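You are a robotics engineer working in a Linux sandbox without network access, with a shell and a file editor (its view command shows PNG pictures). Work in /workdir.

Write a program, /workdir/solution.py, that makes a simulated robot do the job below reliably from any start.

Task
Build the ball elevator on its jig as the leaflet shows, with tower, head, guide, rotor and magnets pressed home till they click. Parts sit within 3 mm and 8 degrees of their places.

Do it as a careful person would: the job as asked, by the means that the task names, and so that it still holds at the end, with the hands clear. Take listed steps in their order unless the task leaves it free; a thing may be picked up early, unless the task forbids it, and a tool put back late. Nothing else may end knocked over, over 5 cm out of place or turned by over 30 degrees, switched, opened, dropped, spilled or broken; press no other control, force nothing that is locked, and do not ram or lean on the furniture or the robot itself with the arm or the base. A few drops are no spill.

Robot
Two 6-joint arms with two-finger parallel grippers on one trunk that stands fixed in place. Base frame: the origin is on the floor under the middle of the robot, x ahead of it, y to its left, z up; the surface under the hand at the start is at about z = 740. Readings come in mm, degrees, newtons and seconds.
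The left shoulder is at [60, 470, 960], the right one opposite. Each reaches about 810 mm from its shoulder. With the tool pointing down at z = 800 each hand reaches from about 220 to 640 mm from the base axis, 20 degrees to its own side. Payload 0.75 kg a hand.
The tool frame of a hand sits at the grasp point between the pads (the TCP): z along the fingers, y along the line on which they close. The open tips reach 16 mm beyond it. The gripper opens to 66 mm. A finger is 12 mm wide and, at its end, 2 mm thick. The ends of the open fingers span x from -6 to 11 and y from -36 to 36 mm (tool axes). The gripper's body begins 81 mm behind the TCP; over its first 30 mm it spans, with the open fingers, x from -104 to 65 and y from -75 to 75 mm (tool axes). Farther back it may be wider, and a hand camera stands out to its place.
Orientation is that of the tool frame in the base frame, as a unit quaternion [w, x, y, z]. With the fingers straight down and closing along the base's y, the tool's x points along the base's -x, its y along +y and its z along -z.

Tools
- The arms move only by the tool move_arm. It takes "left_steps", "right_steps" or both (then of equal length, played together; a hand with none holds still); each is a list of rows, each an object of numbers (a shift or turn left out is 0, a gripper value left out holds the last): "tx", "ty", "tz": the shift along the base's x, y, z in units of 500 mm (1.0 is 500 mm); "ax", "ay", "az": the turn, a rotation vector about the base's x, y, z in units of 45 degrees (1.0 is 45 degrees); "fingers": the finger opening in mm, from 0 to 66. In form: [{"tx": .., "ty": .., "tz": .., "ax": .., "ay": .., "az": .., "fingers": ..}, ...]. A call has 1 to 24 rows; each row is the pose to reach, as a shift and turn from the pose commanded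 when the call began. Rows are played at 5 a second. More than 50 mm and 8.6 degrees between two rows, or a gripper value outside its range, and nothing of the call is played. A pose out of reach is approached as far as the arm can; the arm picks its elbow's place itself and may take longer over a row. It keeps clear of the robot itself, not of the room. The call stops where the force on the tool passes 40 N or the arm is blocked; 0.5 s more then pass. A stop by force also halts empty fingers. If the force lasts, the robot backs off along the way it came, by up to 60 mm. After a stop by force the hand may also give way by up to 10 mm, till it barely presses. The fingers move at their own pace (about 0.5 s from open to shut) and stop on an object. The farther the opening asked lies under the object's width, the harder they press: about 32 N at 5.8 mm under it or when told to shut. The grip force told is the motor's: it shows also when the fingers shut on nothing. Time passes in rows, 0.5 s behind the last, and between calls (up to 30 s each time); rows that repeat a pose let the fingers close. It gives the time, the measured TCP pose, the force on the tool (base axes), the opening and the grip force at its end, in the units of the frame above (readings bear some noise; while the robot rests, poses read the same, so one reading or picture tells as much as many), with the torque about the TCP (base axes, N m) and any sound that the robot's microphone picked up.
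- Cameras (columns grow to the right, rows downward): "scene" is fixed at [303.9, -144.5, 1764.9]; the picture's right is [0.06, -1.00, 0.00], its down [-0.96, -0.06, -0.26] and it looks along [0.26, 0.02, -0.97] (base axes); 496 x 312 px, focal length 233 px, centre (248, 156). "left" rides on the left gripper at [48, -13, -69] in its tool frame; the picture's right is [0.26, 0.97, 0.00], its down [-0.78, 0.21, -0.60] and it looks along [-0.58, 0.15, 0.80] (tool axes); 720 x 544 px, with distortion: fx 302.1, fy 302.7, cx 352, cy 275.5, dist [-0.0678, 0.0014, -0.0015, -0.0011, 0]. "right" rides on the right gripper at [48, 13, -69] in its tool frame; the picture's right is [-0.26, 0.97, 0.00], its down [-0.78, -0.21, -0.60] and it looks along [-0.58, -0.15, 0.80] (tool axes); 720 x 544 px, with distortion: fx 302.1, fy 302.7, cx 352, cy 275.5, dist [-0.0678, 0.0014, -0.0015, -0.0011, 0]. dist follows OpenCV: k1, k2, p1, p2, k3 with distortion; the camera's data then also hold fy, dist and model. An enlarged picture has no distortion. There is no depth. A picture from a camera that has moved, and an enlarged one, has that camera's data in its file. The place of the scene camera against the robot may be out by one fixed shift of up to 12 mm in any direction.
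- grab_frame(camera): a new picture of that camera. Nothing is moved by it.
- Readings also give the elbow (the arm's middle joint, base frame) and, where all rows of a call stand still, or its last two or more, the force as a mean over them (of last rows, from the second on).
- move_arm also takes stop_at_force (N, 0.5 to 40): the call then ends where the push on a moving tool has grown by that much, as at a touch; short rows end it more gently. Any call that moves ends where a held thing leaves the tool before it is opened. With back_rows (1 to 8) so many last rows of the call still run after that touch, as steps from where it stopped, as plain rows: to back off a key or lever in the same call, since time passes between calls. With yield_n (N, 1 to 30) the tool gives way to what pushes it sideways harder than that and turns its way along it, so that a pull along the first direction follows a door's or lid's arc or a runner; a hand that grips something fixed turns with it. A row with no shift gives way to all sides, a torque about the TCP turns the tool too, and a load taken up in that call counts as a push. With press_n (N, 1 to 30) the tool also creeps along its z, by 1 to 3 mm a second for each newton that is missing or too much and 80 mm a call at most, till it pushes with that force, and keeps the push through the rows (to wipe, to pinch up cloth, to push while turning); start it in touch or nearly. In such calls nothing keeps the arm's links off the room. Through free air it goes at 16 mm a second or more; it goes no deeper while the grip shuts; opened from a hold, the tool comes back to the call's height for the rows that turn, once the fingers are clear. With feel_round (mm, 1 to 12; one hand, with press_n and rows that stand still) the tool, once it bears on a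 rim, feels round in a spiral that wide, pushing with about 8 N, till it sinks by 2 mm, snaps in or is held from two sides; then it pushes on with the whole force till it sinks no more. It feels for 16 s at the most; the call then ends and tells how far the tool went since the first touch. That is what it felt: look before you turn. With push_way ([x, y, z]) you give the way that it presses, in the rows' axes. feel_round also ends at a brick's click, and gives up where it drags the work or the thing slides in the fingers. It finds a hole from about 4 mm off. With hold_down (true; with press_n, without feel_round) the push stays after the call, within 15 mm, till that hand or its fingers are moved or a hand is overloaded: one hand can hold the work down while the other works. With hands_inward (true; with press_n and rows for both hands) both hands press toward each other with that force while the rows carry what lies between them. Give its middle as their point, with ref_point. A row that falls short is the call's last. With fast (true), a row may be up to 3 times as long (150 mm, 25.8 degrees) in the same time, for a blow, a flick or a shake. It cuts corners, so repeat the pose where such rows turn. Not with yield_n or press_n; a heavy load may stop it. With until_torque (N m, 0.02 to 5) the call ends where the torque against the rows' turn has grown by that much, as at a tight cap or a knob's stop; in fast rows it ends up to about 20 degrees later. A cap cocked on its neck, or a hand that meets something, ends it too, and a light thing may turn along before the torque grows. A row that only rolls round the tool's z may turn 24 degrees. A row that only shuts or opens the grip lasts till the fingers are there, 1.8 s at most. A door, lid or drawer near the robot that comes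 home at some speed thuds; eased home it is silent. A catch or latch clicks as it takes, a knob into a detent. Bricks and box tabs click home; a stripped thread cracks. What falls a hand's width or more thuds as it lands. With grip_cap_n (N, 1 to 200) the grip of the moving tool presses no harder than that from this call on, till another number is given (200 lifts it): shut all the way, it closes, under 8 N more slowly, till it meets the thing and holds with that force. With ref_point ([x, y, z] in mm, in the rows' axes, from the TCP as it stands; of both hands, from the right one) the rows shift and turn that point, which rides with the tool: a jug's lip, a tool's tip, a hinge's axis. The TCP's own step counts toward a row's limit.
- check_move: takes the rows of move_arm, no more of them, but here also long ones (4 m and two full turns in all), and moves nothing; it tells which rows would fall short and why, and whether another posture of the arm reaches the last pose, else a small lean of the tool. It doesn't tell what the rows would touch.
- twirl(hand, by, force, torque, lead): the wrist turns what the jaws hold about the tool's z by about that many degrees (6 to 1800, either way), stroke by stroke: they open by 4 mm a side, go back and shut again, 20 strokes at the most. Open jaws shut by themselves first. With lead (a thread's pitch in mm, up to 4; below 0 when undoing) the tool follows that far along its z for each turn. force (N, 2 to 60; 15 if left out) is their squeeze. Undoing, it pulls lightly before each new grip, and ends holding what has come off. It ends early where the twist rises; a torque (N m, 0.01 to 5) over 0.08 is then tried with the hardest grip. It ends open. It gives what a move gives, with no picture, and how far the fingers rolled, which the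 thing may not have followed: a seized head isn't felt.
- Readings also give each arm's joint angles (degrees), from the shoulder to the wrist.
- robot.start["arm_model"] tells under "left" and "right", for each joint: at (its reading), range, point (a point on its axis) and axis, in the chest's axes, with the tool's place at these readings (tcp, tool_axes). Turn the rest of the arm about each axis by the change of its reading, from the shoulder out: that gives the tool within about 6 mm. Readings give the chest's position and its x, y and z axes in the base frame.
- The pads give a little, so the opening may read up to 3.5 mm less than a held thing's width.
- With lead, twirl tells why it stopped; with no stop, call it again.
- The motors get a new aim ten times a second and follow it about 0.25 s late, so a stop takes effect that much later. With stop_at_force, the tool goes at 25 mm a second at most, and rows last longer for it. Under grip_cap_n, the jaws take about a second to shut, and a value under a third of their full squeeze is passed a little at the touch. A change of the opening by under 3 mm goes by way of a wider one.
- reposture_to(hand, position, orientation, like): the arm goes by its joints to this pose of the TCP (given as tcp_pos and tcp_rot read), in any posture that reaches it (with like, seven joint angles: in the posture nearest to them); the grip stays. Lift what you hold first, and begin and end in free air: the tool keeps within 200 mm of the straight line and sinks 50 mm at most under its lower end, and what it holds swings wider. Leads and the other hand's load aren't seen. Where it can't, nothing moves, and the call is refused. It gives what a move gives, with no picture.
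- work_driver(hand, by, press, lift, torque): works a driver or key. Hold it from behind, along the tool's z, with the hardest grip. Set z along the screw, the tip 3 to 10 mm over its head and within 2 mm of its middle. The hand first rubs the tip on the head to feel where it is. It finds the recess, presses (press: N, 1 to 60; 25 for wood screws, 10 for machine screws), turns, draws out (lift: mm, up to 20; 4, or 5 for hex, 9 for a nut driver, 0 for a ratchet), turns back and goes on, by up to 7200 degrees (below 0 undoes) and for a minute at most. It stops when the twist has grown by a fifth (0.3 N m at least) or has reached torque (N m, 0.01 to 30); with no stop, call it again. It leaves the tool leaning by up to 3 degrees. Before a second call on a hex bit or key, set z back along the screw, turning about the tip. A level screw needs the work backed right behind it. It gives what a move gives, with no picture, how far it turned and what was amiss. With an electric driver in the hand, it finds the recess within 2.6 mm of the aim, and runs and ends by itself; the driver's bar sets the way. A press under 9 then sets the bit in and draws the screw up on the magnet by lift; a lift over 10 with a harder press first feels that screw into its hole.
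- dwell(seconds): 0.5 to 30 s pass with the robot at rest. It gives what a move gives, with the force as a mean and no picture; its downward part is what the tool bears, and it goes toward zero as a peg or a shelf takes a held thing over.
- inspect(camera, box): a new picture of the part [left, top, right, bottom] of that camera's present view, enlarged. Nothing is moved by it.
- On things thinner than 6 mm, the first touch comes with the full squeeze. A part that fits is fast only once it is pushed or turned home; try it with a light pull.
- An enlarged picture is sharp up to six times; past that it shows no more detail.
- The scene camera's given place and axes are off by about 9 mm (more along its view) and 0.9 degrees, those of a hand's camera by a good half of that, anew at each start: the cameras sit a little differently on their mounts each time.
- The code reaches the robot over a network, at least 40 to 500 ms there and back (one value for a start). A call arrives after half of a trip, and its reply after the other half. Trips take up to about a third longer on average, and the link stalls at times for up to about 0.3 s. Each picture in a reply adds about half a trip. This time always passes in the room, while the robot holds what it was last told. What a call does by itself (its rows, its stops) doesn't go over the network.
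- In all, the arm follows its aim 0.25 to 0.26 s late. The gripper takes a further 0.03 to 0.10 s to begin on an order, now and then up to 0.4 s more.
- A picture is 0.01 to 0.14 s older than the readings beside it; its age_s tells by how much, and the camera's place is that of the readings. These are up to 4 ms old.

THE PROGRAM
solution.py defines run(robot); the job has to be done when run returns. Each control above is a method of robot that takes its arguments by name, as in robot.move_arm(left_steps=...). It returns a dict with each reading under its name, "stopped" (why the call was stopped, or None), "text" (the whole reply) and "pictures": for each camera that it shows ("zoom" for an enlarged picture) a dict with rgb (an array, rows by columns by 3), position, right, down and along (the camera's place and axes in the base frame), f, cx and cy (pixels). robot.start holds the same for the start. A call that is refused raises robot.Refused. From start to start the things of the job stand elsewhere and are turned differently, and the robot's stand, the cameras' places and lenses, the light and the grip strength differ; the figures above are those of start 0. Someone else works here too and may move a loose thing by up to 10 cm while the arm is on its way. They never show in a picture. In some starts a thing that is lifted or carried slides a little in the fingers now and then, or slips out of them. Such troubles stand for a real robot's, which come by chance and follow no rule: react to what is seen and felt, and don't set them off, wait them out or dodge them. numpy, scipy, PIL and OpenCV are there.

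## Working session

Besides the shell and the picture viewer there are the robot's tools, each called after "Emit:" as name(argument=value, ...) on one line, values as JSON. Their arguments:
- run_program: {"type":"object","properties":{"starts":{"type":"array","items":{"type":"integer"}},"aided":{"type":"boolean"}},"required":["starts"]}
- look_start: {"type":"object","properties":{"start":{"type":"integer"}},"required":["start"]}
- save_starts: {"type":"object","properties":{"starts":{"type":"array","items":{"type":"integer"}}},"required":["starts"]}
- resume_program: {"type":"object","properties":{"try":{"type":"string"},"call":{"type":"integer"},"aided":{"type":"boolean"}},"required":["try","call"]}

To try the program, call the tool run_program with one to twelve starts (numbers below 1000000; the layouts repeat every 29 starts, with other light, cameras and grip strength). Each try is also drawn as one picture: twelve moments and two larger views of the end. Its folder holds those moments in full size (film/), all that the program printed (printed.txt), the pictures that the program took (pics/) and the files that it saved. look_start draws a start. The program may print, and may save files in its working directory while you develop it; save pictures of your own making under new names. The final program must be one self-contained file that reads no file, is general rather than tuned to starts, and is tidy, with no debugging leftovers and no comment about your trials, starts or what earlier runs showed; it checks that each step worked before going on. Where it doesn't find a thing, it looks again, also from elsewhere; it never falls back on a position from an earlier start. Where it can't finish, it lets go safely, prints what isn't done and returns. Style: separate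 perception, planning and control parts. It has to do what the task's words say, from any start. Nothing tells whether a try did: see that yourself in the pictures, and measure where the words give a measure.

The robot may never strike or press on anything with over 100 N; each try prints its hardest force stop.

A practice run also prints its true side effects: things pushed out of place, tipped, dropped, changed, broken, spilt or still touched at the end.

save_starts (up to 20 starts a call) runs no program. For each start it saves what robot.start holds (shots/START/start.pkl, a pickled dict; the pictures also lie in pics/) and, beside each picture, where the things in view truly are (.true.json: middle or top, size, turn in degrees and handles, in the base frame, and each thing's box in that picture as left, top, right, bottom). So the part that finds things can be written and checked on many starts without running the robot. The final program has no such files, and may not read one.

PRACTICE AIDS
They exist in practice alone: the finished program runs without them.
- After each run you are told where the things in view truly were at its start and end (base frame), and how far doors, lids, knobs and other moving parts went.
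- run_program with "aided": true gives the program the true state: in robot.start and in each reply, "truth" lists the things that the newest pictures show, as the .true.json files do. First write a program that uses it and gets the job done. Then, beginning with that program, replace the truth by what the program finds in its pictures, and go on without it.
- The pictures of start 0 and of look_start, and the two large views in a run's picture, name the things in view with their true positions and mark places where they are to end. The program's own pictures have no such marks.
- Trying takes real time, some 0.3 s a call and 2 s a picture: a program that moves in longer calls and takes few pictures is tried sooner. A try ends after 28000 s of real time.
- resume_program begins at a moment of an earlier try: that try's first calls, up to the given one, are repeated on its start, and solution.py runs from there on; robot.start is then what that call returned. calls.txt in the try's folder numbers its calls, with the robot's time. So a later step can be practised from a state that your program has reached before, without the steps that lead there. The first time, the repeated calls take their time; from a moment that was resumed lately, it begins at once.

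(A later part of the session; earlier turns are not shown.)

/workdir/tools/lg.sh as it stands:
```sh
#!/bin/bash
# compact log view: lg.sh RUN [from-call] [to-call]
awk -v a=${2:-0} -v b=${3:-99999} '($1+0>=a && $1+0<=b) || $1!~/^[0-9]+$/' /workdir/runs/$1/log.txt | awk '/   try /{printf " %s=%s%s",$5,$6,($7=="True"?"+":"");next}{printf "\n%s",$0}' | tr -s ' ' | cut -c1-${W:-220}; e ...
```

```bash
cd /workdir && cat src/60_control.py src/70_bench.py
```

```text
# ======================================================================================================
# Control: moving the soft arms, and taking pictures
# ======================================================================================================

SAG = np.array([0, 0.13, 0.14, 0.56, 0.25, 0])          # degrees that a joint sinks per N m of the arm's weight
STICK = np.array([0.14, 0.35, 0.2, 0.06, 0.08, 0.1])    # degrees that a joint trails its aim through friction
DRAG = np.array([0, 0.085, 0.04, 0.05, 0.03, 0])        # and how many more per N m
STIFFNESS = np.array([2.0, 4.3, 4.5, 1.3, 1.5, 0.3])    # N m per degree
JITTER = np.array([0.04, 0.14, 0.15, 0.08, 0.09, 0.09])  # degrees by which a joint misses by chance
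FINELY = {"yield_n": 30}                                # such calls follow their rows most exactly


def camera_pose(picture):
    u, _, v = np.linalg.svd(np.stack([picture["right"], picture["down"], picture["along"]], 1))
    return pose(picture["position"], u @ v)


class Arm:
    """What one arm reads, what it was last told, and what it holds."""

    def __init__(self, hand, start):
        self.hand = hand
        self.chain = Chain(hand, np.round(np.add(start["chest position"], start["arm_model"][hand]["point"][1])))
        self.read(start)
        self.aim = self.reading - 0.8 * SAG * self.chain.loads(self.reading)
        self.lens = {key: value for key, value in start["pictures"][hand].items() if key != "rgb"}
        self.picture_size = np.array(start["pictures"][hand]["rgb"].shape[1::-1])
        self.limb = Limb(hand, self.chain.shoulder, inverse(self.chain.tool(self.reading)) @ camera_pose(self.lens))
        self.stick, self.doubt = STICK.copy(), np.multiply.outer((STICK + 0.05) ** 2, np.diag([1, 0.3]))
        self.way, self.bias = np.zeros(6), np.eye(4)
        self.held, self.in_hand = None, None   # a part that it carries, and that part's pose in the tool frame
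        self.clasped = None                    # a thing that it grips where it stands

    def read(self, reply):
        """Takes the readings; the joint angles are sharpened with the tool's pose, which is told more finely."""
        angles = np.delete(reply[self.hand + "_joint angles"], 2)
        told = pose(reply[self.hand + "_tcp_pos"], Rotation.from_quat(np.roll(reply[self.hand + "_tcp_rot"], -1)).as_matrix())
        J = self.chain.rates(angles)
        weighted = J.T * np.repeat([1, 0.2], 3)
        self.reading = angles + np.linalg.solve(weighted @ J + 5 * np.eye(6), weighted @ difference(self.chain.tool(angles), told))
        self.opening = reply[self.hand + "_gripper_width"]
        self.force = np.array(reply.get(self.hand + "_mean force", reply[self.hand + "_contact_force"]))

    @property
    def q(self):
        return self.limb.true(self.reading)

    @property
    def tool(self):
        return self.limb.tool(self.q)

    def balls(self):
        return hand_balls(self.limb, self.opening, None if self.held is None else (self.held.shape, self.in_hand))

    def resting_aim(self, postures):
        """The aims under which the joints stay in these postures without straining against their friction."""
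        readings = self.limb.reading(postures)
        return readings - SAG * self.limb.loads(readings)

    def rows_along(self, path, speed):
        """Postures along a dense path, one for each row, and the way (-1 to 1) that each joint last turned."""
        tools = self.limb.tool(path)
        turns = Rotation.from_matrix(tools[1:, :3, :3] @ np.swapaxes(tools[:-1, :3, :3], 1, 2)).magnitude() / RAD
        shifts, steps = norm(np.diff(tools[:, :3, 3], axis=0), axis=1), np.diff(path, axis=0)
        progress = np.r_[0, np.cumsum(np.max([shifts / speed * 5, turns / 6.5, np.abs(steps).max(1) / 11], 0) + 1e-9)]
        paces = np.cumsum(np.r_[0.5, np.ones(int(progress[-1])), 0.5, 0])
        rows = np.array([np.interp(paces / paces[-1] * progress[-1], progress, joint) for joint in path.T]).T
        ways = [np.zeros(6)]
        for step in np.diff(np.vstack([path[0], rows]), axis=0):
            ways.append(np.clip(ways[-1] + step / 0.05, -1, 1))
        return rows, np.array(ways[1:])

    def moving_aim(self, postures, ways):
        """The aims under which the joints, turning these ways, just get to these postures."""
        return self.resting_aim(postures) + ways * (self.stick + DRAG * np.abs(self.limb.loads(postures)))

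    def learn(self, start, goal, way):
        """Shares out what a move through free air missed between each joint's aim and its friction."""
        miss, span = np.clip(self.q - goal, -3, 3), norm(goal - start)
        miss *= np.where(np.abs(self.q - start) < 0.3 * np.abs(goal - start), 1.5, 1)
        self.doubt += np.diag([0.02 ** 2 + min(0.01 * span, 0.4) ** 2, 0.005 ** 2 + min(0.002 * span, 0.03) ** 2])
        rates = np.stack([np.ones(6), -way], 1) * ((np.abs(way) > 0.9) | (np.abs(miss) > 0.3))[:, None]
        spread = np.einsum("jab,jb->ja", self.doubt, rates)
        gain = spread / ((spread * rates).sum(1) + JITTER ** 2)[:, None]
        self.doubt -= gain[:, :, None] * spread[:, None]
        self.aim, self.stick = self.aim + gain[:, 0] * miss, np.clip(self.stick + gain[:, 1] * miss, -STICK, 3 * STICK)

    def least_harm(self, J, wanted, harm):
        """The joint step for which J gives what is wanted; joints whose scatter would do more harm than good stay."""
        trials = []
        for used in itertools.product((0, 1), repeat=6):
            step = np.linalg.solve((J * used).T @ (J * used) + 1e-3 * np.eye(6), (J * used).T @ wanted)
            scatter = JITTER * used * (1 - 0.35 * np.sign(step) * self.way)
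            trials.append((np.sum((J @ step - wanted) ** 2) + np.sum((harm * scatter) ** 2), step))
        return min(trials[1:], key=first)[1]

    def surest_step(self, frame):
        """The joint step that takes a frame riding on the tool 1 mm down its z with the least scatter sideways."""
        J = carry_over(frame) @ self.limb.rates(self.q)
        return self.least_harm(np.diag([1, 1, 30, 1.5, 1.5, 1.5]) @ J, np.r_[-30 * Z, 0, 0, 0], J[:2])

    def bearing_aim(self, tool, way, force, point):
        """The aim for a pose that is met moving this way, with this push at this point (all in the base frame)."""
        goal, (_, places, axes) = self.limb.posture(tool), self.limb.links(self.q)
        self.way = np.clip((self.limb.posture(pose(way) @ tool) - goal) / 0.04, -1, 1)
        return self.moving_aim(goal, self.way) + np.cross(axes, point - places) @ force / 1000 / STIFFNESS


class Rig:
    """Both arms and their cameras."""

    def __init__(self, robot):
        self.robot, self.arms = robot, {hand: Arm(hand, robot.start) for hand in HANDS}
        self.catches = 0   # how many catches have been heard to take, less those heard to let go

    def other(self, arm):
        return self.arms[other_hand(arm.hand)]

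    def listen(self, reply):
        heard = str(reply.get("heard"))
        self.catches += heard.count("snap") + heard.count("click") - heard.count("pop")
        return reply

    def play(self, moves, fingers=None, **options):
        """Plays rows of joint aims for one arm or both; steps that are too long for a row are split."""
        moves = {arm: np.vstack([arm.aim, aims]) for arm, aims in moves.items()}
        lengths = np.max([[max(np.divide(gap(a, b), (47, 8.2))) for a, b in itertools.pairwise(arm.chain.tool(aims))]
                          for arm, aims in moves.items()], 0)
        times = np.concatenate([k + np.arange(1, n + 1) / n for k, n in enumerate(lengths.astype(int) + 1)])
        for chunk in np.array_split(times, (len(times) + 23) // 24):
            rows = {arm: np.array([np.interp(chunk, np.arange(len(aims)), joint) for joint in aims.T]).T
                    for arm, aims in moves.items()}
            steps = {arm.hand + "_steps": self.steps(arm, rows[arm], fingers) for arm in moves}
            reply = self.listen(self.robot.move_arm(**steps, **options))
            stopped = reply["stopped"]
            for arm in self.arms.values():
                arm.read(reply)
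            for arm in moves:
                arm.aim = arm.reading - 0.8 * SAG * arm.limb.loads(arm.reading) if stopped else rows[arm][-1]
                arm.doubt[:, 0, 0] += bool(stopped)
            if stopped:
                raise Setback(stopped)

    @staticmethod
    def steps(arm, rows, fingers):
        origin, steps = arm.chain.tool(arm.aim), []
        for T in arm.chain.tool(rows):
            numbers = np.r_[(T[:3, 3] - origin[:3, 3]) / 500, turn_of(T @ inverse(origin)) / 45].round(7).tolist()
            steps.append(dict(zip(("tx", "ty", "tz", "ax", "ay", "az"), numbers)))
            if fingers is not None:
                steps[-1]["fingers"] = float(fingers)
        return steps

    def follow(self, arm, path, speed=190.0, fingers=None, free=True, **options):
        """Moves along a dense path of postures and leaves the joints at rest."""
        rows, ways = arm.rows_along(path, speed)
        self.play({arm: np.vstack([arm.moving_aim(rows, ways), arm.resting_aim(rows[-1])])}, fingers, **options)
        arm.way = np.zeros(6)
        if free:
            arm.learn(path[0], path[-1], ways[-1])

    def inch(self, arm, tool, weights, caution):
        """One small step towards a pose. The joints go on leaning against their friction, which keeps steps smooth."""
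        start, J = arm.q, weights @ arm.limb.rates(arm.q)
        step = arm.least_harm(J, weights @ difference(arm.tool, tool), caution * J)
        goal = start + step * np.where(arm.way * step > 0, 0.9, 0.7)
        arm.way = np.where(np.abs(goal - start) > 0.01, np.sign(goal - start), 0.7 * arm.way)
        self.ease({arm: arm.moving_aim(goal, arm.way)})
        arm.learn(start, goal, arm.way)

    def ease(self, aims):
        """Takes the aims of one arm or both to new ones close by."""
        self.play({arm: [0.15 * arm.aim + 0.85 * aim, aim] for arm, aim in aims.items()}, **FINELY)

    def relax(self, *arms):
        """Takes all strain out of the joints."""
        for arm in arms:
            arm.way = np.zeros(6)
        self.ease({arm: arm.resting_aim(arm.q) for arm in arms})

    def slide(self, arm, tool, speed=60.0, free=True):
        """Takes the tool to a pose along a straight line."""
        path = straight(arm.limb, arm.tool, tool)
        if np.abs(np.diff(path, axis=0)).max() > 15 or arm.limb.room(path).min() < -8:
            raise Setback("the %s arm can't go straight there" % arm.hand)
        self.follow(arm, path, speed, free=free, **FINELY)

    def haul(self, arm, tools):
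        """Takes the tool through these poses against a steady drag, leaning into it as far as it lags."""
        lead, opening = np.zeros(6), arm.opening
        for tool in list(tools) + [tools[-1]] * 2:
            goal = arm.limb.posture(tool)
            self.play({arm: np.linspace(arm.aim, arm.moving_aim(goal, np.sign(goal - arm.q)) + lead, 4)[1:]})
            lead = np.clip(lead + 0.5 * (goal - arm.q), -4, 4)
            distance, angle = gap(arm.tool, tool)
            log("   try h", "%.0f/%.0f/%.0f/%.0fN" % (distance, angle, arm.opening, norm(arm.force)))
            if distance > 25 or angle > 12 or abs(arm.opening - opening) > 3:
                break
        self.relax(arm)

    def settle(self, arm, tool, tolerances, frame, tries=8):
        """Corrects the pose till a frame that rides on the tool is within these six tolerances; tells if it is."""
        weights = carry_over(frame) / np.reshape(tolerances, (6, 1))
        for count in range(tries):
            if norm(weights @ difference(arm.tool, tool)) < 1:
                return True
            self.inch(arm, tool, weights, min(1, 0.3 + 0.35 * count))
            log("   try t", round(norm(weights @ difference(arm.tool, tool)), 1))
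        return False

    def grip(self, arm, opening, **options):
        self.play({arm: [arm.aim] * 2}, float(np.clip(opening, 0, WIDE_OPEN)), **options)

    def look(self, arm, target=None, radius=None):
        """A picture from the arm's camera: all that it sees, or enlarged round a ball."""
        lens, size = arm.lens, arm.picture_size
        middle, half = size / 2, size / 2
        if radius is not None:
            local = apply(inverse(arm.limb.camera(arm.reading)), target)
            flat = local[:2] / max(local[2], 1.0)
            shrink = 1 + lens["dist"][0] * min(flat @ flat, 3)
            zoom = np.clip(size[1] / 2 / (lens["f"] * radius * norm(local) / max(local[2], 1.0) ** 2), 1, 6)
            half = size / 2 / zoom
            middle = np.clip((lens["cx"], lens["cy"]) + lens["f"] * shrink * flat, half, size - half)
        box_ = np.rint(np.r_[middle - half, middle + half]).astype(int).tolist()
        picture = self.listen(self.robot.inspect(camera=arm.hand, box=box_))["pictures"]["zoom"]
        arm.reading = arm.chain.posture(camera_pose(picture) @ inverse(arm.limb.told_mount))
        camera, other = Body(arm.limb.camera(arm.reading)), self.other(arm)
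        screens = [Body(inverse(arm.limb.mount), finger_shape(round(arm.opening)), camera),
                   Body(other.tool, finger_shape(round(other.opening))), Body(other.tool, HAND_BODY)]
        return View(picture, camera, arm.limb, arm.reading, screens)


# ======================================================================================================
# Getting about the bench and looking round it
# ======================================================================================================

PARKED = np.array([8, -18, 102, 0, 88, 0.0])


def cone(direction, spread, rings=2):
    """A direction, and others round it up to so many degrees off."""
    axes = axes_from(direction, (0.61, 0.79, 0.02))
    return np.vstack([direction] + [heading(np.arange(6 * k) * 60 / k, 90 - spread * k / rings) @ axes.T
                                    for k in range(1, rings + 1)])


class Bench:
    """The robot together with what it knows of the things before it."""

    def __init__(self, robot):
        self.rig = Rig(robot)
        self.arms = list(self.rig.arms.values())
        self.limbs = [arm.limb for arm in self.arms]
        self.map = Map(self.limbs)
        self.things, self.jig, self.margin = [], None, 70.0

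    @property
    def built(self):
        """The jig and the parts that are on it."""
        return [thing for thing in self.things if self.jig in thing.chain()]

    @property
    def lying(self):
        return [thing for thing in self.things if all(thing is not arm.held for arm in self.arms)]

    def space(self, arm, without=(), other=True):
        """What this arm has to keep clear of."""
        neighbour = self.rig.other(arm)
        balls = arm_balls(neighbour.limb, neighbour.q, neighbour.balls()) if other else None
        return Space([thing for thing in self.lying if thing not in without], balls)

    def go(self, arm, goal, fingers=None):
        """Takes an arm to a posture by a free way; the other one is parked if it is in the way."""
        stations = find_path(arm.limb, arm.q, goal, arm.balls(), self.space(arm), self.margin)
        neighbour = self.rig.other(arm)
        crowded = Space([], arm_balls(neighbour.limb, neighbour.q, neighbour.balls())).clearance(arm.limb, goal, arm.balls()) \
            < Space([]).clearance(arm.limb, goal, arm.balls(), 8)
        if (stations is None or crowded) and effort(neighbour.q, PARKED) > 0.2 and neighbour.clasped is None:
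            self.go(neighbour, PARKED)
            stations = find_path(arm.limb, arm.q, goal, arm.balls(), self.space(arm), self.margin)
        if stations is None:
            raise Setback("no free way for the %s arm" % arm.hand)
        self.rig.follow(arm, joined(stations, 10), fingers=fingers)

    def view(self, arm, target, radius, direction, distance, spread=20, roll=None):
        """A picture round the target, taken from about this direction and distance."""
        postures, directions = lookouts(arm.limb, target, cone(unit(direction), spread), distance * np.array([0.85, 1, 1.15]))
        away = norm(apply_each(arm.limb.tool(postures), arm.limb.mount[:3, 3]) - target, axis=1)
        costs = effort(postures, arm.q) + angle_between(directions, direction) / 12 + 4 * np.abs(away / distance - 1)
        if roll is not None:
            costs += np.abs(postures[:, 5] - roll) / 15
        spots = target + np.vstack([0 * Z, heading(range(0, 360, 60)) * min(radius or 0, 50) / 2])
        screens = [thing for thing in self.lying if thing.kind in PARTS and (radius or np.inf) < norm(thing.centre - target) < 200]
        costs += 8 * hidden_shares(spots, directions, screens)
        index = first_clear(arm.limb, postures, costs, arm.balls(), self.space(arm, other=False), self.margin)
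        if index is None:
            raise Setback("no place to look from")
        neighbour = self.rig.other(arm)
        sight = np.pad(target + np.outer(np.linspace(0, away[index], 8), directions[index]), ((0, 0), (0, 1)))
        if Space([], arm_balls(neighbour.limb, neighbour.q, neighbour.balls())).gaps(sight, 60, False).min() < 60:
            self.go(neighbour, PARKED)
        self.go(arm, postures[index])
        return self.rig.look(arm, target, radius)

    def towards(self, arm, target, elevation, aside=0.0):
        """A direction from the target that leans towards the arm's shoulder."""
        back = arm.limb.shoulder - target
        return heading(np.arctan2(back[1], back[0]) / RAD + aside, elevation)

    def calibrate(self):
        """Finds each camera's seat from its own fingers, then the joints' offsets from views of the jig."""
        for arm in self.arms:
            shots = []
            for opening, aside in ((16, -15), (WIDE_OPEN, 15)):
                self.rig.grip(arm, opening)
                shots.append((self.view(arm, MIDDLE, None, self.towards(arm, MIDDLE, 60, aside), 380), arm.opening))
            mount, covariance, support = fit_mount(arm.limb, shots)
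            self.map.seat_camera(arm.limb, mount, covariance)
            log("mount", arm.hand, arm.limb.errors[12:], support)
            for view, _ in shots:
                self.sight_jig(view)
            if self.jig is None:
                self.spot_jig(arm, MIDDLE)
            for elevation, aside, distance, roll in ((65, 0, 300, 0), (80, 0, 250, 110), (45, 0, 260, -30),
                                                     (55, 75, 230, -110), (55, -75, 230, 60), (30, 10, 240, 0)):
                try:
                    direction = self.towards(arm, self.jig.centre, elevation, aside)
                    self.sight_jig(self.view(arm, self.jig.centre, 125, direction, distance, roll=roll))
                except Setback as setback:
                    log("skipped", setback)
                self.margin = 45.0
            self.margin = 70.0
            self.go(arm, PARKED)
        self.map.solve()

    def sight_jig(self, view, afresh=False):
        """Notes the jig in the map if the view shows it, and tells whether it does."""
        view.camera.local = view.limb.camera(view.reading)
        view.screens[0].local = inverse(view.limb.mount)
        found = find_jig(view, [(part.kind, inverse(self.jig.T) @ part.T) for part in self.built[1:]])
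        if found is None:
            keep("nojig", view)
            return False
        T, traces = found
        if self.jig is None:
            self.jig, afresh = Thing("jig", T), True
            self.things.append(self.jig)
        if afresh:
            self.jig.local = pose(np.r_[T[:2, 3], TABLE], axes_from(Z, T[:3, 1]))
            self.map.add(self.jig)
        if np.greater(gap(self.jig.T, T), (80, 20)).any():
            return False
        self.map.note(view, self.jig, T, traces)
        self.map.solve(keep_open=True)
        return True

    def spot_jig(self, arm, around):
        for step, aside in ((0 * X, 0), (0 * X, 60), (100 * X, -40), (-100 * X, 40), (120 * Y, 0), (-120 * Y, 0)):
            if self.sight_jig(self.view(arm, around + step, 220, self.towards(arm, around + step, 72, aside), 400), True):
                return
        raise Setback("the jig can't be found")

    def locate_jig(self):
        """Finds the jig anew, from high up."""
        self.margin = 70.0
        try:
            self.spot_jig(self.nearest_arm(self.jig.centre), self.jig.centre)
            for arm, aside in itertools.product(self.arms, (45, -45)):
                self.sight_jig(self.view(arm, self.jig.centre, 115, self.towards(arm, self.jig.centre, 55, aside), 280))
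        finally:
            self.margin = 22.0
            self.map.solve()
        log("jig at", self.jig.T[:2, 3], turn_of(self.jig.T)[2])

    def nearest_arm(self, point):
        """The arm that suits a look at this point: a free one, and then the nearer one."""
        return min(self.arms, key=lambda arm: norm(arm.limb.shoulder - point) + 1000 * (arm.held is not None))

    def missing(self):
        kinds = [thing.kind for thing in self.things]
        return [kind for kind in dict.fromkeys(PARTS) if kinds.count(kind) < PARTS.count(kind)]

    def sweep(self, aside=0.0):
        """Views that together cover the table."""
        views = []
        for arm in self.arms:
            for x, y in ((590, 90), (340, 90), (340, 290), (590, 290), (580, 470), (340, 460)):
                target = np.array([x, y * SIDE[arm.hand] - 20, TABLE])
                try:
                    views.append(self.view(arm, target, 165, self.towards(arm, target, 72, aside), 300))
                except Setback as setback:
                    log("skipped", setback)
            self.go(arm, PARKED)
        return views

    def survey(self):
        """Finds the leaflet, the table, the trays and then the parts."""
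        back = np.array([760, -40, TABLE + 90])
        self.things.append(find_leaflet([self.view(arm, back, None, self.towards(arm, back, 35, 20 * SIDE[arm.hand]), 520)
                                         for arm in reversed(self.arms)]))
        views = self.sweep()
        self.things += find_furniture(views)
        self.margin = 45.0
        self.follow_clues(views)
        self.search()
        self.margin = 22.0

    def search(self, around=None):
        """Looks for the missing parts: round the given place first, then all over the table."""
        if around is not None:
            arm, place = self.nearest_arm(around), np.r_[around[:2], TABLE]
            self.follow_clues([self.view(arm, place, 165, self.towards(arm, place, 68, aside), 300) for aside in (0, 70, -70)])
        for aside in (40, -40):
            if self.missing():
                self.follow_clues(self.sweep(aside))

    def lose(self, thing):
        """Forgets a part that isn't where it was, and looks for it."""
        self.things = [other for other in self.things if thing not in other.chain()]
        self.map.drop(thing)
        self.search(thing.centre)

    def follow_clues(self, views):
        """Takes a close look at each place where these views show something unknown, till all parts are found."""
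        clues, puzzles = Clues(views, self.lying), []
        while self.missing() and len(puzzles) < 6:
            place, mark = clues.take()
            log("clue", place, mark)
            if mark < 0.22:
                break
            thing = self.identify(place, unusual=len(self.missing()) < 2)
            if thing is None:
                puzzles.append(place)
            else:
                clues.explain(thing)
        for place, aside in itertools.product(puzzles[:3], (50, -50)):
            if self.missing():
                self.identify(place, aside, unusual=True)

    def identify(self, place, aside=0.0, unusual=False):
        """The missing part that lies at this place, if any; it joins the known things."""
        arm = self.nearest_arm(place)
        try:
            wide = self.view(arm, place, 115, self.towards(arm, place, 68, aside), 240)
        except Setback:
            return None
        close, found = self.rig.look(arm, place, 48), []
        keep("wide", wide, place=place), keep("close", close, place=place)
        green = green_middle(wide, place)
        for kind in self.missing():
            shape = SHAPES[kind]
            spot, reach = (green, 0.4 * shape.radius + 5) if shape.colour == "green" else (place, 0.9 * shape.radius + 5)
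            if spot is not None:
                view = wide if shape.radius > 35 else close
                score, thing = guesses(view, kind, spot, self.things, reach, unusual)[0]
                taken = any(other.distance(apply(thing.T, (shape.skin + shape.centre) / 2)).min() < 0
                            for other in self.things if other.kind in PARTS)
                log("   try", kind, score, looks_like(view, thing), taken)
                if score > 0.45 and not taken and (shape.colour == "green" or looks_like(view, thing)):
                    found.append((score - 0.3 * (kind == "magnet"), thing))
        for _, thing in sorted(found, key=first, reverse=True)[:2]:
            self.things.append(thing)
            if self.pinpoint(thing):
                return thing
            self.things.remove(thing)
        return None

    def pinpoint(self, thing):
        """Looks at a loose part from three sides and settles its pose; tells whether it is there."""
        arm, views = self.nearest_arm(thing.centre), []
        for elevation, aside in ((72, 0), (50, 65), (50, -65)):
            direction = self.towards(arm, thing.centre, elevation, aside)
            views.append(self.view(arm, thing.centre, thing.shape.radius + 12, direction, 170 + thing.shape.radius, 30))
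        score, T = best_pose(views, thing, self.things)
        resting, *spreads = at_rest(thing.kind, T, self.things)
        log("pinpoint", thing.kind, score, spreads, resting[:3, 3], "rise", resting[2, 3] - T[2, 3])
        for view in views:
            keep("pin", view, Thing(thing.kind, T))
        if score < SURE[thing.kind]:
            return False
        thing.local = resting
        self.map.add(thing, *spreads)
        for view in views:
            seen = Thing(thing.kind, T)
            traces, _ = fit([(view, seen)], [seen], [Tie(seen, (1, 1))], (1.2, 0.7), self.near(thing), 150)
            self.map.note(view, thing, seen.T, traces)
        self.map.solve()
        return True

    def near(self, thing):
        return [other for other in self.lying
                if other is not thing and other.kind in PARTS and norm(other.centre - thing.centre) < 150]
```

Emit:
run_program(starts=[5,2])

```text
start 5: the program ran to its end; ended at 2220 s after 1417 calls; force stops 0; side effects: none; picture: runs/035_start5/film.png
truly, at the start (base frame, mm): elevator jig middle [460.0, 10.0, 747.0], turned -81.0 degrees; elevator foot middle [308.0, 31.0, 747.0], turned 117.0 degrees; motor cover middle [351.0, -56.0, 745.0], turned 175.0 degrees; gear motor middle [437.0, -237.0, 752.0], turned -30.0 degrees; elevator tower middle [232.0, -324.0, 776.0], turned -78.0 degrees; chute head middle [524.0, -263.0, 772.0], turned 40.0 degrees; curved ball guide middle [368.0, 367.0, 755.0], turned 26.0 degrees; three-armed rotor middle [328.0, 192.0, 755.0], turned -104.0 degrees; rod magnet middle [520.0, 500.0, 747.0], turned 29.0 degrees; rod magnet middle [591.0, 193.0, 747.0], turned 94.0 degrees; rod magnet middle [554.0, 422.0, 747.0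], turned 113.0 degrees; rotor parts tray middle [351.0, 239.0, 746.0], turned -97.0 degrees; elevator parts tray middle [385.0, -240.0, 749.0], turned -90.0 degrees; ball elevator leaflet middle [754.0, -60.0, 873.0], turned -94.0 degrees
truly, at the end (base frame, mm): elevator jig middle [460.0, 10.0, 747.0], turned -80.0 degrees; elevator foot middle [459.0, 16.0, 759.0], turned -81.0 degrees; motor cover middle [466.0, -24.0, 823.0], turned -80.0 degrees; elevator tower middle [463.0, -8.0, 792.0], turned -80.0 degrees; chute head middle [463.0, -3.0, 853.0], turned -80.0 degrees; curved ball guide middle [463.0, 14.0, 888.0], turned -80.0 degrees; three-armed rotor middle [467.0, 28.0, 833.0], turned -169.0 degrees; rod magnet middle [591.0, 193.0, 747.0], turned 94.0 degrees; rod magnet middle [319.0, 95.0, 745.0], turned -129.0 degrees; elevator parts tray middle [385.0, -240.0, 749.0], turned -90.0 degrees; rotor parts tray middle [352.0, 239.0, 746.0], turned -97.0 degrees; ball elevator leaflet middle [754.0, -60.0, 873.0], turned -94.0 degrees
['3 magnet not in', 'the motor is out of its seat', 'the cover is out of its seat', 'the foot is out of its seat'] 12 setbacks; cpu 194

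start 2: the program ran to its end; ended at 4756 s after 2821 calls; force stops 0; side effects: none; picture: runs/035_start2/film.png
truly, at the start (base frame, mm): elevator jig middle [424.0, -82.0, 747.0], turned 15.0 degrees; elevator foot middle [377.0, -298.0, 751.0], turned -86.0 degrees; motor cover middle [300.0, -192.0, 745.0], turned 56.0 degrees; gear motor middle [487.0, -337.0, 752.0], turned -30.0 degrees; elevator tower middle [581.0, -303.0, 776.0], turned 82.0 degrees; chute head middle [281.0, -359.0, 772.0], turned 6.0 degrees; curved ball guide middle [594.0, -108.0, 753.0], turned -41.0 degrees; three-armed rotor middle [523.0, 390.0, 751.0], turned -109.0 degrees; rod magnet middle [298.0, -34.0, 747.0], turned 41.0 degrees; rod magnet middle [555.0, 1.0, 747.0], turned 95.0 degrees; rod magnet middle [593.0, 36.0, 747.0], turned -62.0 degrees; rotor parts tray middle [412.0, 118.0, 746.0], turned -89.0 degrees; elevator parts tray middle [435.0, -340.0, 749.0], turned -90.0 degrees
truly, at the end (base frame, mm): elevator jig middle [401.0, -101.0, 747.0], turned 83.0 degrees; elevator foot middle [402.0, -100.0, 756.0], turned 83.0 degrees; motor cover middle [407.0, -65.0, 823.0], turned 83.0 degrees; gear motor middle [435.0, 115.0, 752.0], turned 8.0 degrees; elevator tower middle [404.0, -79.0, 790.0], turned 83.0 degrees; chute head middle [306.0, -122.0, 756.0], turned -66.0 degrees; curved ball guide middle [594.0, -108.0, 753.0], turned -41.0 degrees; three-armed rotor middle [523.0, 390.0, 751.0], turned -109.0 degrees; rod magnet middle [298.0, -34.0, 747.0], turned 41.0 degrees; rod magnet middle [555.0, 1.0, 747.0], turned 95.0 degrees; rod magnet middle [593.0, 36.0, 747.0], turned -62.0 degrees; rotor parts tray middle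 [412.0, 118.0, 746.0], turned -89.0 degrees; ball elevator leaflet middle [776.0, -82.0, 873.0], turned -77.0 degrees; elevator parts tray middle [435.0, -340.0, 749.0], turned -90.0 degrees
['1 cover not in', '1 motor not in', '1 head not in', '1 guide not in', '1 rotor not in', '3 magnet not in'] 11 setbacks; cpu 462
```

```bash
cd /workdir && W=170 tools/lg.sh 035_start5 | grep -E "SETBACK|PICK|FED|audit|SET DOWN|PRESS|STEADY|RAKE|SLIDE|Trace|Error|jig at|File" | cut -c1-230
```

```text
 168 323 41 PICK foot left [ 0.17 0. -0.98] [ 0. -1. 0.] 58.00
 180 346 41 SETBACK stopped in row 11 (left hand): the held thing left the tool; the commanded pose is now the measured one
 191 365 42 jig at [459.33 12.82] -79.88
 207 392 44 PICK foot left [ 0.17 0. -0.98] [ 0. -1. 0.] 58.00
 248 437 45 FED foot [ 0.62 0.27 0.32 -0.05 0.26 -0. ] 0
 255 453 45 audit 0 foo 87 z0.1 0.3/1
 255 453 46 PICK tower right [ 0. -0.34 -0.94] [-1. 0. 0.] 29
 265 467 46 SET DOWN [ 345. -210. 753.3]
 266 470 46 SETBACK stopped in row 8 (right hand): the held thing left the tool; the commanded pose is now the measured one
 278 494 47 jig at [459.47 12.68] -79.88
 288 517 47 audit 0 foo 89 z0.1 0.4/1
 324 575 64 PICK tower right [-0.77 0. -0.64] [ 0. -1. 0.] 42
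 370 631 67 FED tower [ 0.08 0. 0. 0.04 -0.11 0.12] 1
 376 643 67 audit 1 foo 88 z0.1 0.3/1 tow 82 z0.2 0.2/1
 376 643 67 PICK cover left [ 0.94 0. -0.34] [ 0. -1. 0.] 25.90
 416 688 69 FED cover [ 3.24 1.8 19.92 0.04 -0.99 0.07] 1
 447 714 70 FED cover [ 0.05 0.16 0.01 -0.08 -2.16 -0.15] 1
 453 724 70 audit 1 cov 95 z-0.2 0.3/2 foo 87 z0.1 0.3/1 tow 80 z0.2 0.2/0
 453 724 70 PICK motor right [-0.5 0. -0.87] [0. 1. 0.] 16.00
 488 760 72 FED motor [-0.59 0.81 7.81 0.62 1.24 -0.39] 1
 510 777 73 FED motor [ 0.01 -0.31 0.91 -0.1 0.7 -0.15] 1
 517 791 73 audit 1 mot 68 z0.0 0.4/2 cov 96 z-0.1 0.5/2 foo 87 z0.0 0.5/1 tow 84 z0.1 0.1/1
 517 791 73 PICK head right [ 0. 0.5 -0.87] [1. 0. 0.] 36.50
 567 849 75 FED head [0.75 0.28 0.22 0.75 0.43 0. ] 2
 573 862 76 audit 2 mot 72 z-0.4 0.5/1 hea 87 z0.3 0.4/1 cov 86 z-0.1 0.5/2 foo 86 z0.0 0.5/1 tow 75 z0.1 0.1/1
 573 862 77 PICK guide left [-1. 0. -0.] [0. 1. 0.] 13.30
 584 878 77 SET DOWN [353.18 313.17 756.66]
 601 903 78 PICK guide left [-0. 1. 0.] [ 0. 0. -1.] 13.20
 639 951 81 FED guide [-0.25 -0.2 -0.07 -0.31 -0.42 0.76] 3
 647 971 81 audit 3 mot 68 z-0.0 0.1/2 gui 87 z-0.4 0.4/1 hea 83 z0.4 0.5/1 cov 93 z0.2 0.7/3 foo 86 z-0.0 0.4/1 tow 81 z-0.1 0.1/1
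 647 971 81 PICK rotor left [-0.25 0.43 -0.87] [0.87 0.5 0. ] 15.70
 661 996 82 STEADY tower 1.52 [-0.77 0. -0.64] [ 0. 0. 36.]
 707 1042 85 FED rotor [ 0.56 -0.11 -0.15 -1.22 -0.54 -0.04] 4
 716 1062 86 audit 4 mot 100 z-0.1 0.1/3 rot 95 z-0.0 0.4/2 gui 87 z-0.4 0.5/1 hea 81 z0.5 0.6/1 cov 91 z-0.1 0.5/1 foo 86 z0.0 0.3/1 tow 79 z0.0 0.1/1
 716 1062 88 PICK magnet left [-0.5 0. -0.87] [0. 1. 0.] 10
 729 1088 89 STEADY tower 1.51 [-0.77 0. -0.64] [ 0. 0. 36.]
 771 1130 93 FED magnet [ 0.55 -0.14 0.04 0.75 -3.54 1.54] 5
 780 1150 94 audit 5 mot 100 z-0.4 0.5/4 rot 96 z-0.2 0.2/1 gui 86 z-0.4 0.4/1 mag 80 z0.1 0.3/2 hea 77 z0.8 0.8/2 cov 93 z-0.2 0.6/1 foo 87 z0.0 0.3/1 tow 78 z0.2 0.2/1
 780 1150 97 PICK magnet left [ 0. 0. -1.] [0. 1. 0.] 10
 794 1178 98 STEADY tower 1.50 [-0.77 0. -0.64] [ 0. 0. 36.]
 832 1215 102 FED magnet [-8.37 -0.38 6.22 5.58 0.36 0.26] 5
 855 1236 103 FED magnet [-6.97 -1.77 4.87 4.17 -0.67 2. ] 5 0N=6.0/11.7/1.3 2N=6.0/12.6/1.3 4N=5.4/12.7/1.3 4N=5.0/12.9/1.2 7N=4.0/12.3/1.1 7N=3.0/11.5/1.0 7N=2.1/11.5/0
 872 1252 104 FED magnet [-6.96 -8.29 4.3 2.08 5.9 1.48] 5 0N=5.9/6.5/1.6 2N=5.5/5.1/1.7 4N=4.0/3.9/1.3 4N=3.0/3.8/1.2 4N=2.0/2.6/1.1 4N=0.6/1.6/0.9 4N=-1.4/0.7/0.7 3N=-3
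 888 1270 105 SETBACK the elevator isn't where it was
 899 1295 108 jig at [459.22 12.92] -79.57
 909 1316 110 audit 5 mot 56 z-1.2 1.9/1 rot 99 z3.2 3.4/3 gui 81 z-0.1 0.5/1 mag 87 z-0.1 1.3/9 mag 23 z-7.2 7.3/23 hea 85 z0.9 1.2/0 cov 97 z-1.0 1.9/4 foo 64 z1.1 2.0/
 926 1349 112 PRESS rotor [2.63 4.11]
 926 1349 112 STEADY tower 1.51 [-0.77 0. -0.64] [ 0. 0. 36.]
 966 1409 116 audit 5 mot 100 z-0.6 0.8/6 rot 95 z-0.0 0.2/1 gui 89 z-0.2 0.3/1 mag 79 z0.1 0.2/2 hea 82 z1.5 1.6/2 cov 92 z0.1 0.5/1 foo 64 z0.7 4.0/3 tow 83 z1.5 2.6/3
 966 1409 116 PRESS foot [inf inf]
 966 1409 116 SETBACK the foot can't be reached to press it home
 976 1433 118 jig at [459.22 13.06] -79.56
 986 1454 119 audit 5 mot 61 z-0.4 1.9/7 rot 95 z-1.1 1.4/3 gui 85 z-0.1 0.4/1 mag 87 z-0.1 1.5/9 hea 88 z1.3 1.4/2 cov 95 z0.0 0.2/1 foo 91 z3.1 6.9/4 tow 77 z0.0 0.0/1
 986 1454 119 PRESS foot [ inf 2.84]
 988 1462 121 SETBACK no free way for the right arm
 998 1483 123 jig at [459.3 13.01] -79.58
1008 1504 125 audit 5 mot 62 z-0.4 2.0/7 rot 95 z-1.2 1.4/3 gui 80 z-0.0 0.3/1 mag 88 z-0.1 1.5/9 hea 85 z1.3 1.3/2 cov 95 z0.0 0.2/1 foo 92 z3.1 6.9/4 tow 79 z0.0 0.1/1
1008 1504 126 PRESS magnet [4.09 inf]
1008 1504 126 STEADY tower 1.53 [-0.77 0. -0.64] [ 0. 0. 36.]
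1052 1568 130 audit 5 mot 100 z-1.8 1.8/9 rot 95 z0.2 0.5/1 gui 87 z-0.3 0.3/1 mag 31 z4.4 4.4/3 hea 81 z1.7 1.8/8 cov 92 z-0.3 0.6/1 foo 80 z1.9 4.7/3 tow 82 z1.0 1.4/2
1268 1906 170 PRESS motor [inf inf]
1268 1906 170 SETBACK the motor can't be reached to press it home
1278 1931 171 jig at [458.97 13.21] -79.59
1288 1952 173 audit 5 mot 44 z-1.3 1.7/11 rot 100 z-0.1 0.4/2 gui 86 z-0.0 0.5/1 hea 79 z1.8 1.9/8 cov 95 z-0.0 0.3/1 foo 91 z3.1 6.4/4 tow 75 z0.0 0.1/1
1288 1952 173 PRESS head [1.23 1.31]
1315 1995 176 audit 5 mot 100 z-0.7 0.9/7 rot 93 z-0.1 0.2/1 gui 85 z-0.5 0.6/1 hea 83 z1.3 1.4/5 cov 42 z-0.9 1.0/11 foo 84 z3.5 6.5/4 tow 71 z-0.3 0.3/2
1315 1995 176 PRESS cover [inf inf]
1315 1995 176 SETBACK the cover can't be reached to press it home
1325 2020 178 jig at [459.14 13.02] -79.58
1335 2042 179 audit 5 mot 44 z-0.9 1.6/5 rot 100 z-0.1 0.4/2 gui 86 z-0.1 0.5/1 hea 80 z1.2 1.3/5 cov 49 z0.3 0.9/12 foo 91 z3.0 6.5/4 tow 74 z-0.0 0.1/1
1335 2042 179 PRESS cover [inf inf]
1335 2042 179 SETBACK the cover can't be reached to press it home
1345 2064 181 jig at [459.14 12.94] -79.61
1355 2085 182 audit 5 mot 54 z-0.8 2.1/7 rot 100 z-1.0 1.0/2 gui 86 z-0.1 0.4/1 hea 81 z1.2 1.3/5 cov 49 z0.3 0.9/12 foo 90 z3.0 6.5/4 tow 77 z-0.0 0.1/1
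1355 2085 182 PRESS foot [ inf 2.12]
1357 2092 184 SETBACK no free way for the right arm
1367 2112 186 jig at [459.25 13.07] -79.61
1377 2133 188 audit 5 mot 54 z-0.9 2.1/8 rot 97 z-1.0 1.0/2 gui 87 z-0.1 0.5/1 hea 83 z1.2 1.3/5 cov 51 z0.3 0.8/12 foo 90 z3.0 6.5/4 tow 73 z-0.0 0.1/1
1377 2133 188 PRESS motor [inf inf]
1377 2133 188 SETBACK the motor can't be reached to press it home
1387 2155 189 jig at [459.4 13. ] -79.62
1397 2176 191 audit 5 mot 53 z-0.7 2.1/8 rot 97 z-1.0 1.1/2 gui 88 z-0.1 0.4/1 hea 83 z1.2 1.2/5 cov 49 z0.3 0.8/12 foo 89 z3.0 6.5/4 tow 77 z0.0 0.1/1
1397 2176 191 PRESS cover [inf inf]
1397 2176 191 SETBACK the cover can't be reached to press it home
1407 2198 192 jig at [459.38 13.17] -79.63
1417 2219 194 audit 5 mot 53 z-1.0 2.1/8 rot 97 z-0.9 0.9/2 gui 88 z-0.1 0.4/1 hea 84 z1.2 1.2/5 cov 49 z0.3 0.9/13 foo 90 z3.0 6.5/4 tow 80 z0.1 0.1/1
1417 2219 194 PRESS motor [inf inf]
1417 2219 194 SETBACK the motor can't be reached to press it home
1417 2219 194 Traceback (most recent call last):
 File "solution.py", line 2929, in run
 File "solution.py", line 2708, in build
 File "solution.py", line 2730, in advance
 File "solution.py", line 2830, in mend
 File "solution.py", line 2676, in press
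```

View /workdir/runs/035_start5/film.png

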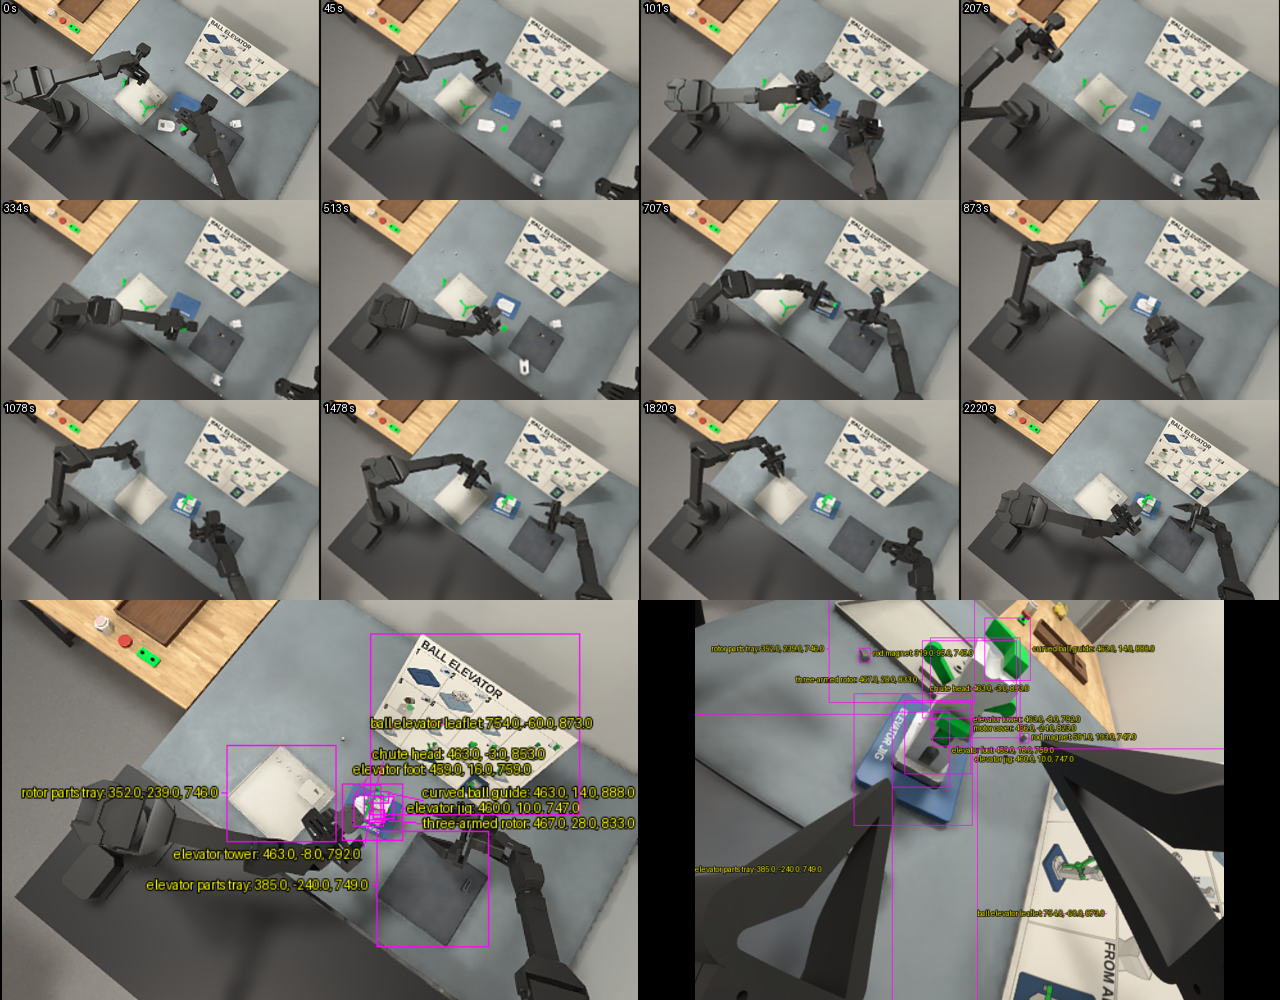

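```bash
cd /workdir && W=330 tools/lg.sh 035_start5 780 890
```

```text
 780 1150 94 audit 5 mot 100 z-0.4 0.5/4 rot 96 z-0.2 0.2/1 gui 86 z-0.4 0.4/1 mag 80 z0.1 0.3/2 hea 77 z0.8 0.8/2 cov 93 z-0.2 0.6/1 foo 87 z0.0 0.3/1 tow 78 z0.2 0.2/1
 780 1150 94 SAVED 780
 780 1150 97 route magnet 3.52 0.54 2.99 best [0.54 inf] [2.99 7.15]
 780 1150 97 PICK magnet left [ 0. 0. -1.] [0. 1. 0.] 10
 783 1161 97 glance magnet 0.93 [ 0.95 -0.06 0.56] 0.03 t=1.10 t=0.80
 787 1165 97 glance magnet 0.89 [-0.38 0.11 0.3 ] 0.06 t=0.80
 791 1170 97 gripped magnet 8.70 10 [-0.65 -0.43 0.47 0.04 -0.09 -0.13]
 793 1172 97 hold magnet 0.97 8.70 [-0.97 -0.17 0.2 -1.45 -0.15 0. ]
 794 1178 98 STEADY tower 1.50 [-0.77 0. -0.64] [ 0. 0. 36.]
 799 1187 99 line up 0.89 [ 0.1 -0.3 0. ] t=1.20 t=0.80
 804 1192 99 line up 0.90 [0.4 0.1 0.4] 
 807 1196 99 gripped tower 41.40 42 [-0.72 0.28 -0.77 0.05 -0.34 -0.16]
 809 1197 99 hold magnet 0.88 8.70 [-3.02 0.63 4.99 -0.01 5.74 -0.18]
 811 1197 100 line up 0.94 [0.7 0.3 0.5] [ 0.2 0.2 -1. 0. 1.1 0. ] ma0=69 ma1=79
 813 1200 100 hold magnet 0.91 8.70 [-0.08 0.14 0.23 0.34 -0.41 -0.04]
 815 1200 100 line up 0.89 [ 1. -0.5 0.2] [ 0.1 0.1 -0.4 0.3 0.5 0. ] ma0=70 ma1=81 t=2.10 t=3.90 t=0.50 e=[-0.2,0.0,-0.1] e=[-1.0,-1.3,-1.9] 0N=3.6/2.9/0.2 0N=2.3/2.1/0.3 0N=0.8/1.9/0.2 0N=0.1/1.8/0.2 0N=-0.2/1.8/0.2 2N=-1.5/0.6/0.3 2N=-2.0/1.1/0.3 4N=-3.1/1.2/0.3
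 830 1215 101 hold magnet 0.61 8.70 [ 2.46 -0.4 -6.89 -0.47 6.65 0.62]
 832 1215 102 line up 0.87 [ 0.8 -1.4 -0.6] [ 0.7 -0.3 -0.4 0.2 -1.2 -0.1] ma0=59 ma1=59
 832 1215 102 FED magnet [-8.37 -0.38 6.22 5.58 0.36 0.26] 5
 834 1219 102 hold magnet 0.78 8.70 [-1.98 0.23 3.68 1.45 -8.03 0.15]
 836 1219 103 line up 0.92 [ 1. -0.5 -0.3] [ 0.3 0.3 -1.5 -0.4 1.8 0. ] ma0=75 ma1=76 t=3.50 t=4.50 t=0.60 e=[0.6,-0.1,-0.2] e=[0.4,0.4,-1.6] 0N=3.3/1.4/0.2 0N=1.8/0.9/0.2 0N=2.0/1.3/0.7 2N=2.1/1.7/1.0 4N=0.5/2.3/0.5 4N=-0.2/2.4/0.4 4N=-0.4/2.0/0.4 >>=POP 6N=-1.7/1.6/0.2 >>=SNAP 6N=-2.6/0.8/0.1 6N=-3.3/0.8/-0.0
 853 1236 103 hold magnet 0.79 8.70 [ 2.24 -0.59 -6.72 -0.05 0.13 0. ]
 855 1236 103 line up 0.89 [ 0.9 -1.1 -0.5] [-0.8 -0.1 0.7 -0.1 1.4 0. ] ma0=58 ma1=75
 855 1236 103 FED magnet [-6.97 -1.77 4.87 4.17 -0.67 2. ] 5 0N=6.0/11.7/1.3 2N=6.0/12.6/1.3 4N=5.4/12.7/1.3 4N=5.0/12.9/1.2 7N=4.0/12.3/1.1 7N=3.0/11.5/1.0 7N=2.1/11.5/0.9 7N=1.5/11.2/0.9 7N=1.0/10.7/0.9 8N=0.2/10.4/0.8 8N=-1.1/9.9/0.7 8N=-2.2/9.4/0.6 8N=-3.6/8.9/0.4
 870 1252 104 hold magnet 0.81 8.70 [-0.49 -0.13 -7.56 0.18 1.99 -0.11]
 872 1252 104 line up 0.89 [ 1.1 -1. -1.1] [-0.1 -0.2 -0.7 0.3 5.5 -0. ] ma0=51 ma1=67
 872 1252 104 FED magnet [-6.96 -8.29 4.3 2.08 5.9 1.48] 5 0N=5.9/6.5/1.6 2N=5.5/5.1/1.7 4N=4.0/3.9/1.3 4N=3.0/3.8/1.2 4N=2.0/2.6/1.1 4N=0.6/1.6/0.9 4N=-1.4/0.7/0.7 3N=-3.6/1.5/0.4
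 882 1263 105 hold magnet 0.88 8.70 [ 1.05 0.06 -1.77 0.08 -4.31 0.03]
 884 1263 105 line up 0.31 [ 2.2 0.5 -2.3] [ 0.9 0.2 -0.7 -0.1 -1.1 0. ] ro0=21 gu0=20 he0=31 ma0=41 ro1=33 ma1=87
 888 1270 105 SETBACK the elevator isn't where it was
 888 1270 105 SAVED 888
 File "solution.py", line 2929, in run
 try: job.build()
 ~~~~~~~~~^^
 File "solution.py", line 2708, in build
 self.advance()
 ~~~~~~~~~~~~^^
 File "solution.py", line 2730, in advance
 self.mend(loose[0])
 ~~~~~~~~~^^^^^^^^^^
 File "solution.py", line 2830, in mend
 self.press(part)
 ~~~~~~~~~~^^^^^^
 File "solution.py", line 2676, in press
 raise Setback("the %s can't be reached to press it home" % part.kind)
<run_path>.Setback: the motor can't be reached to press it home
```

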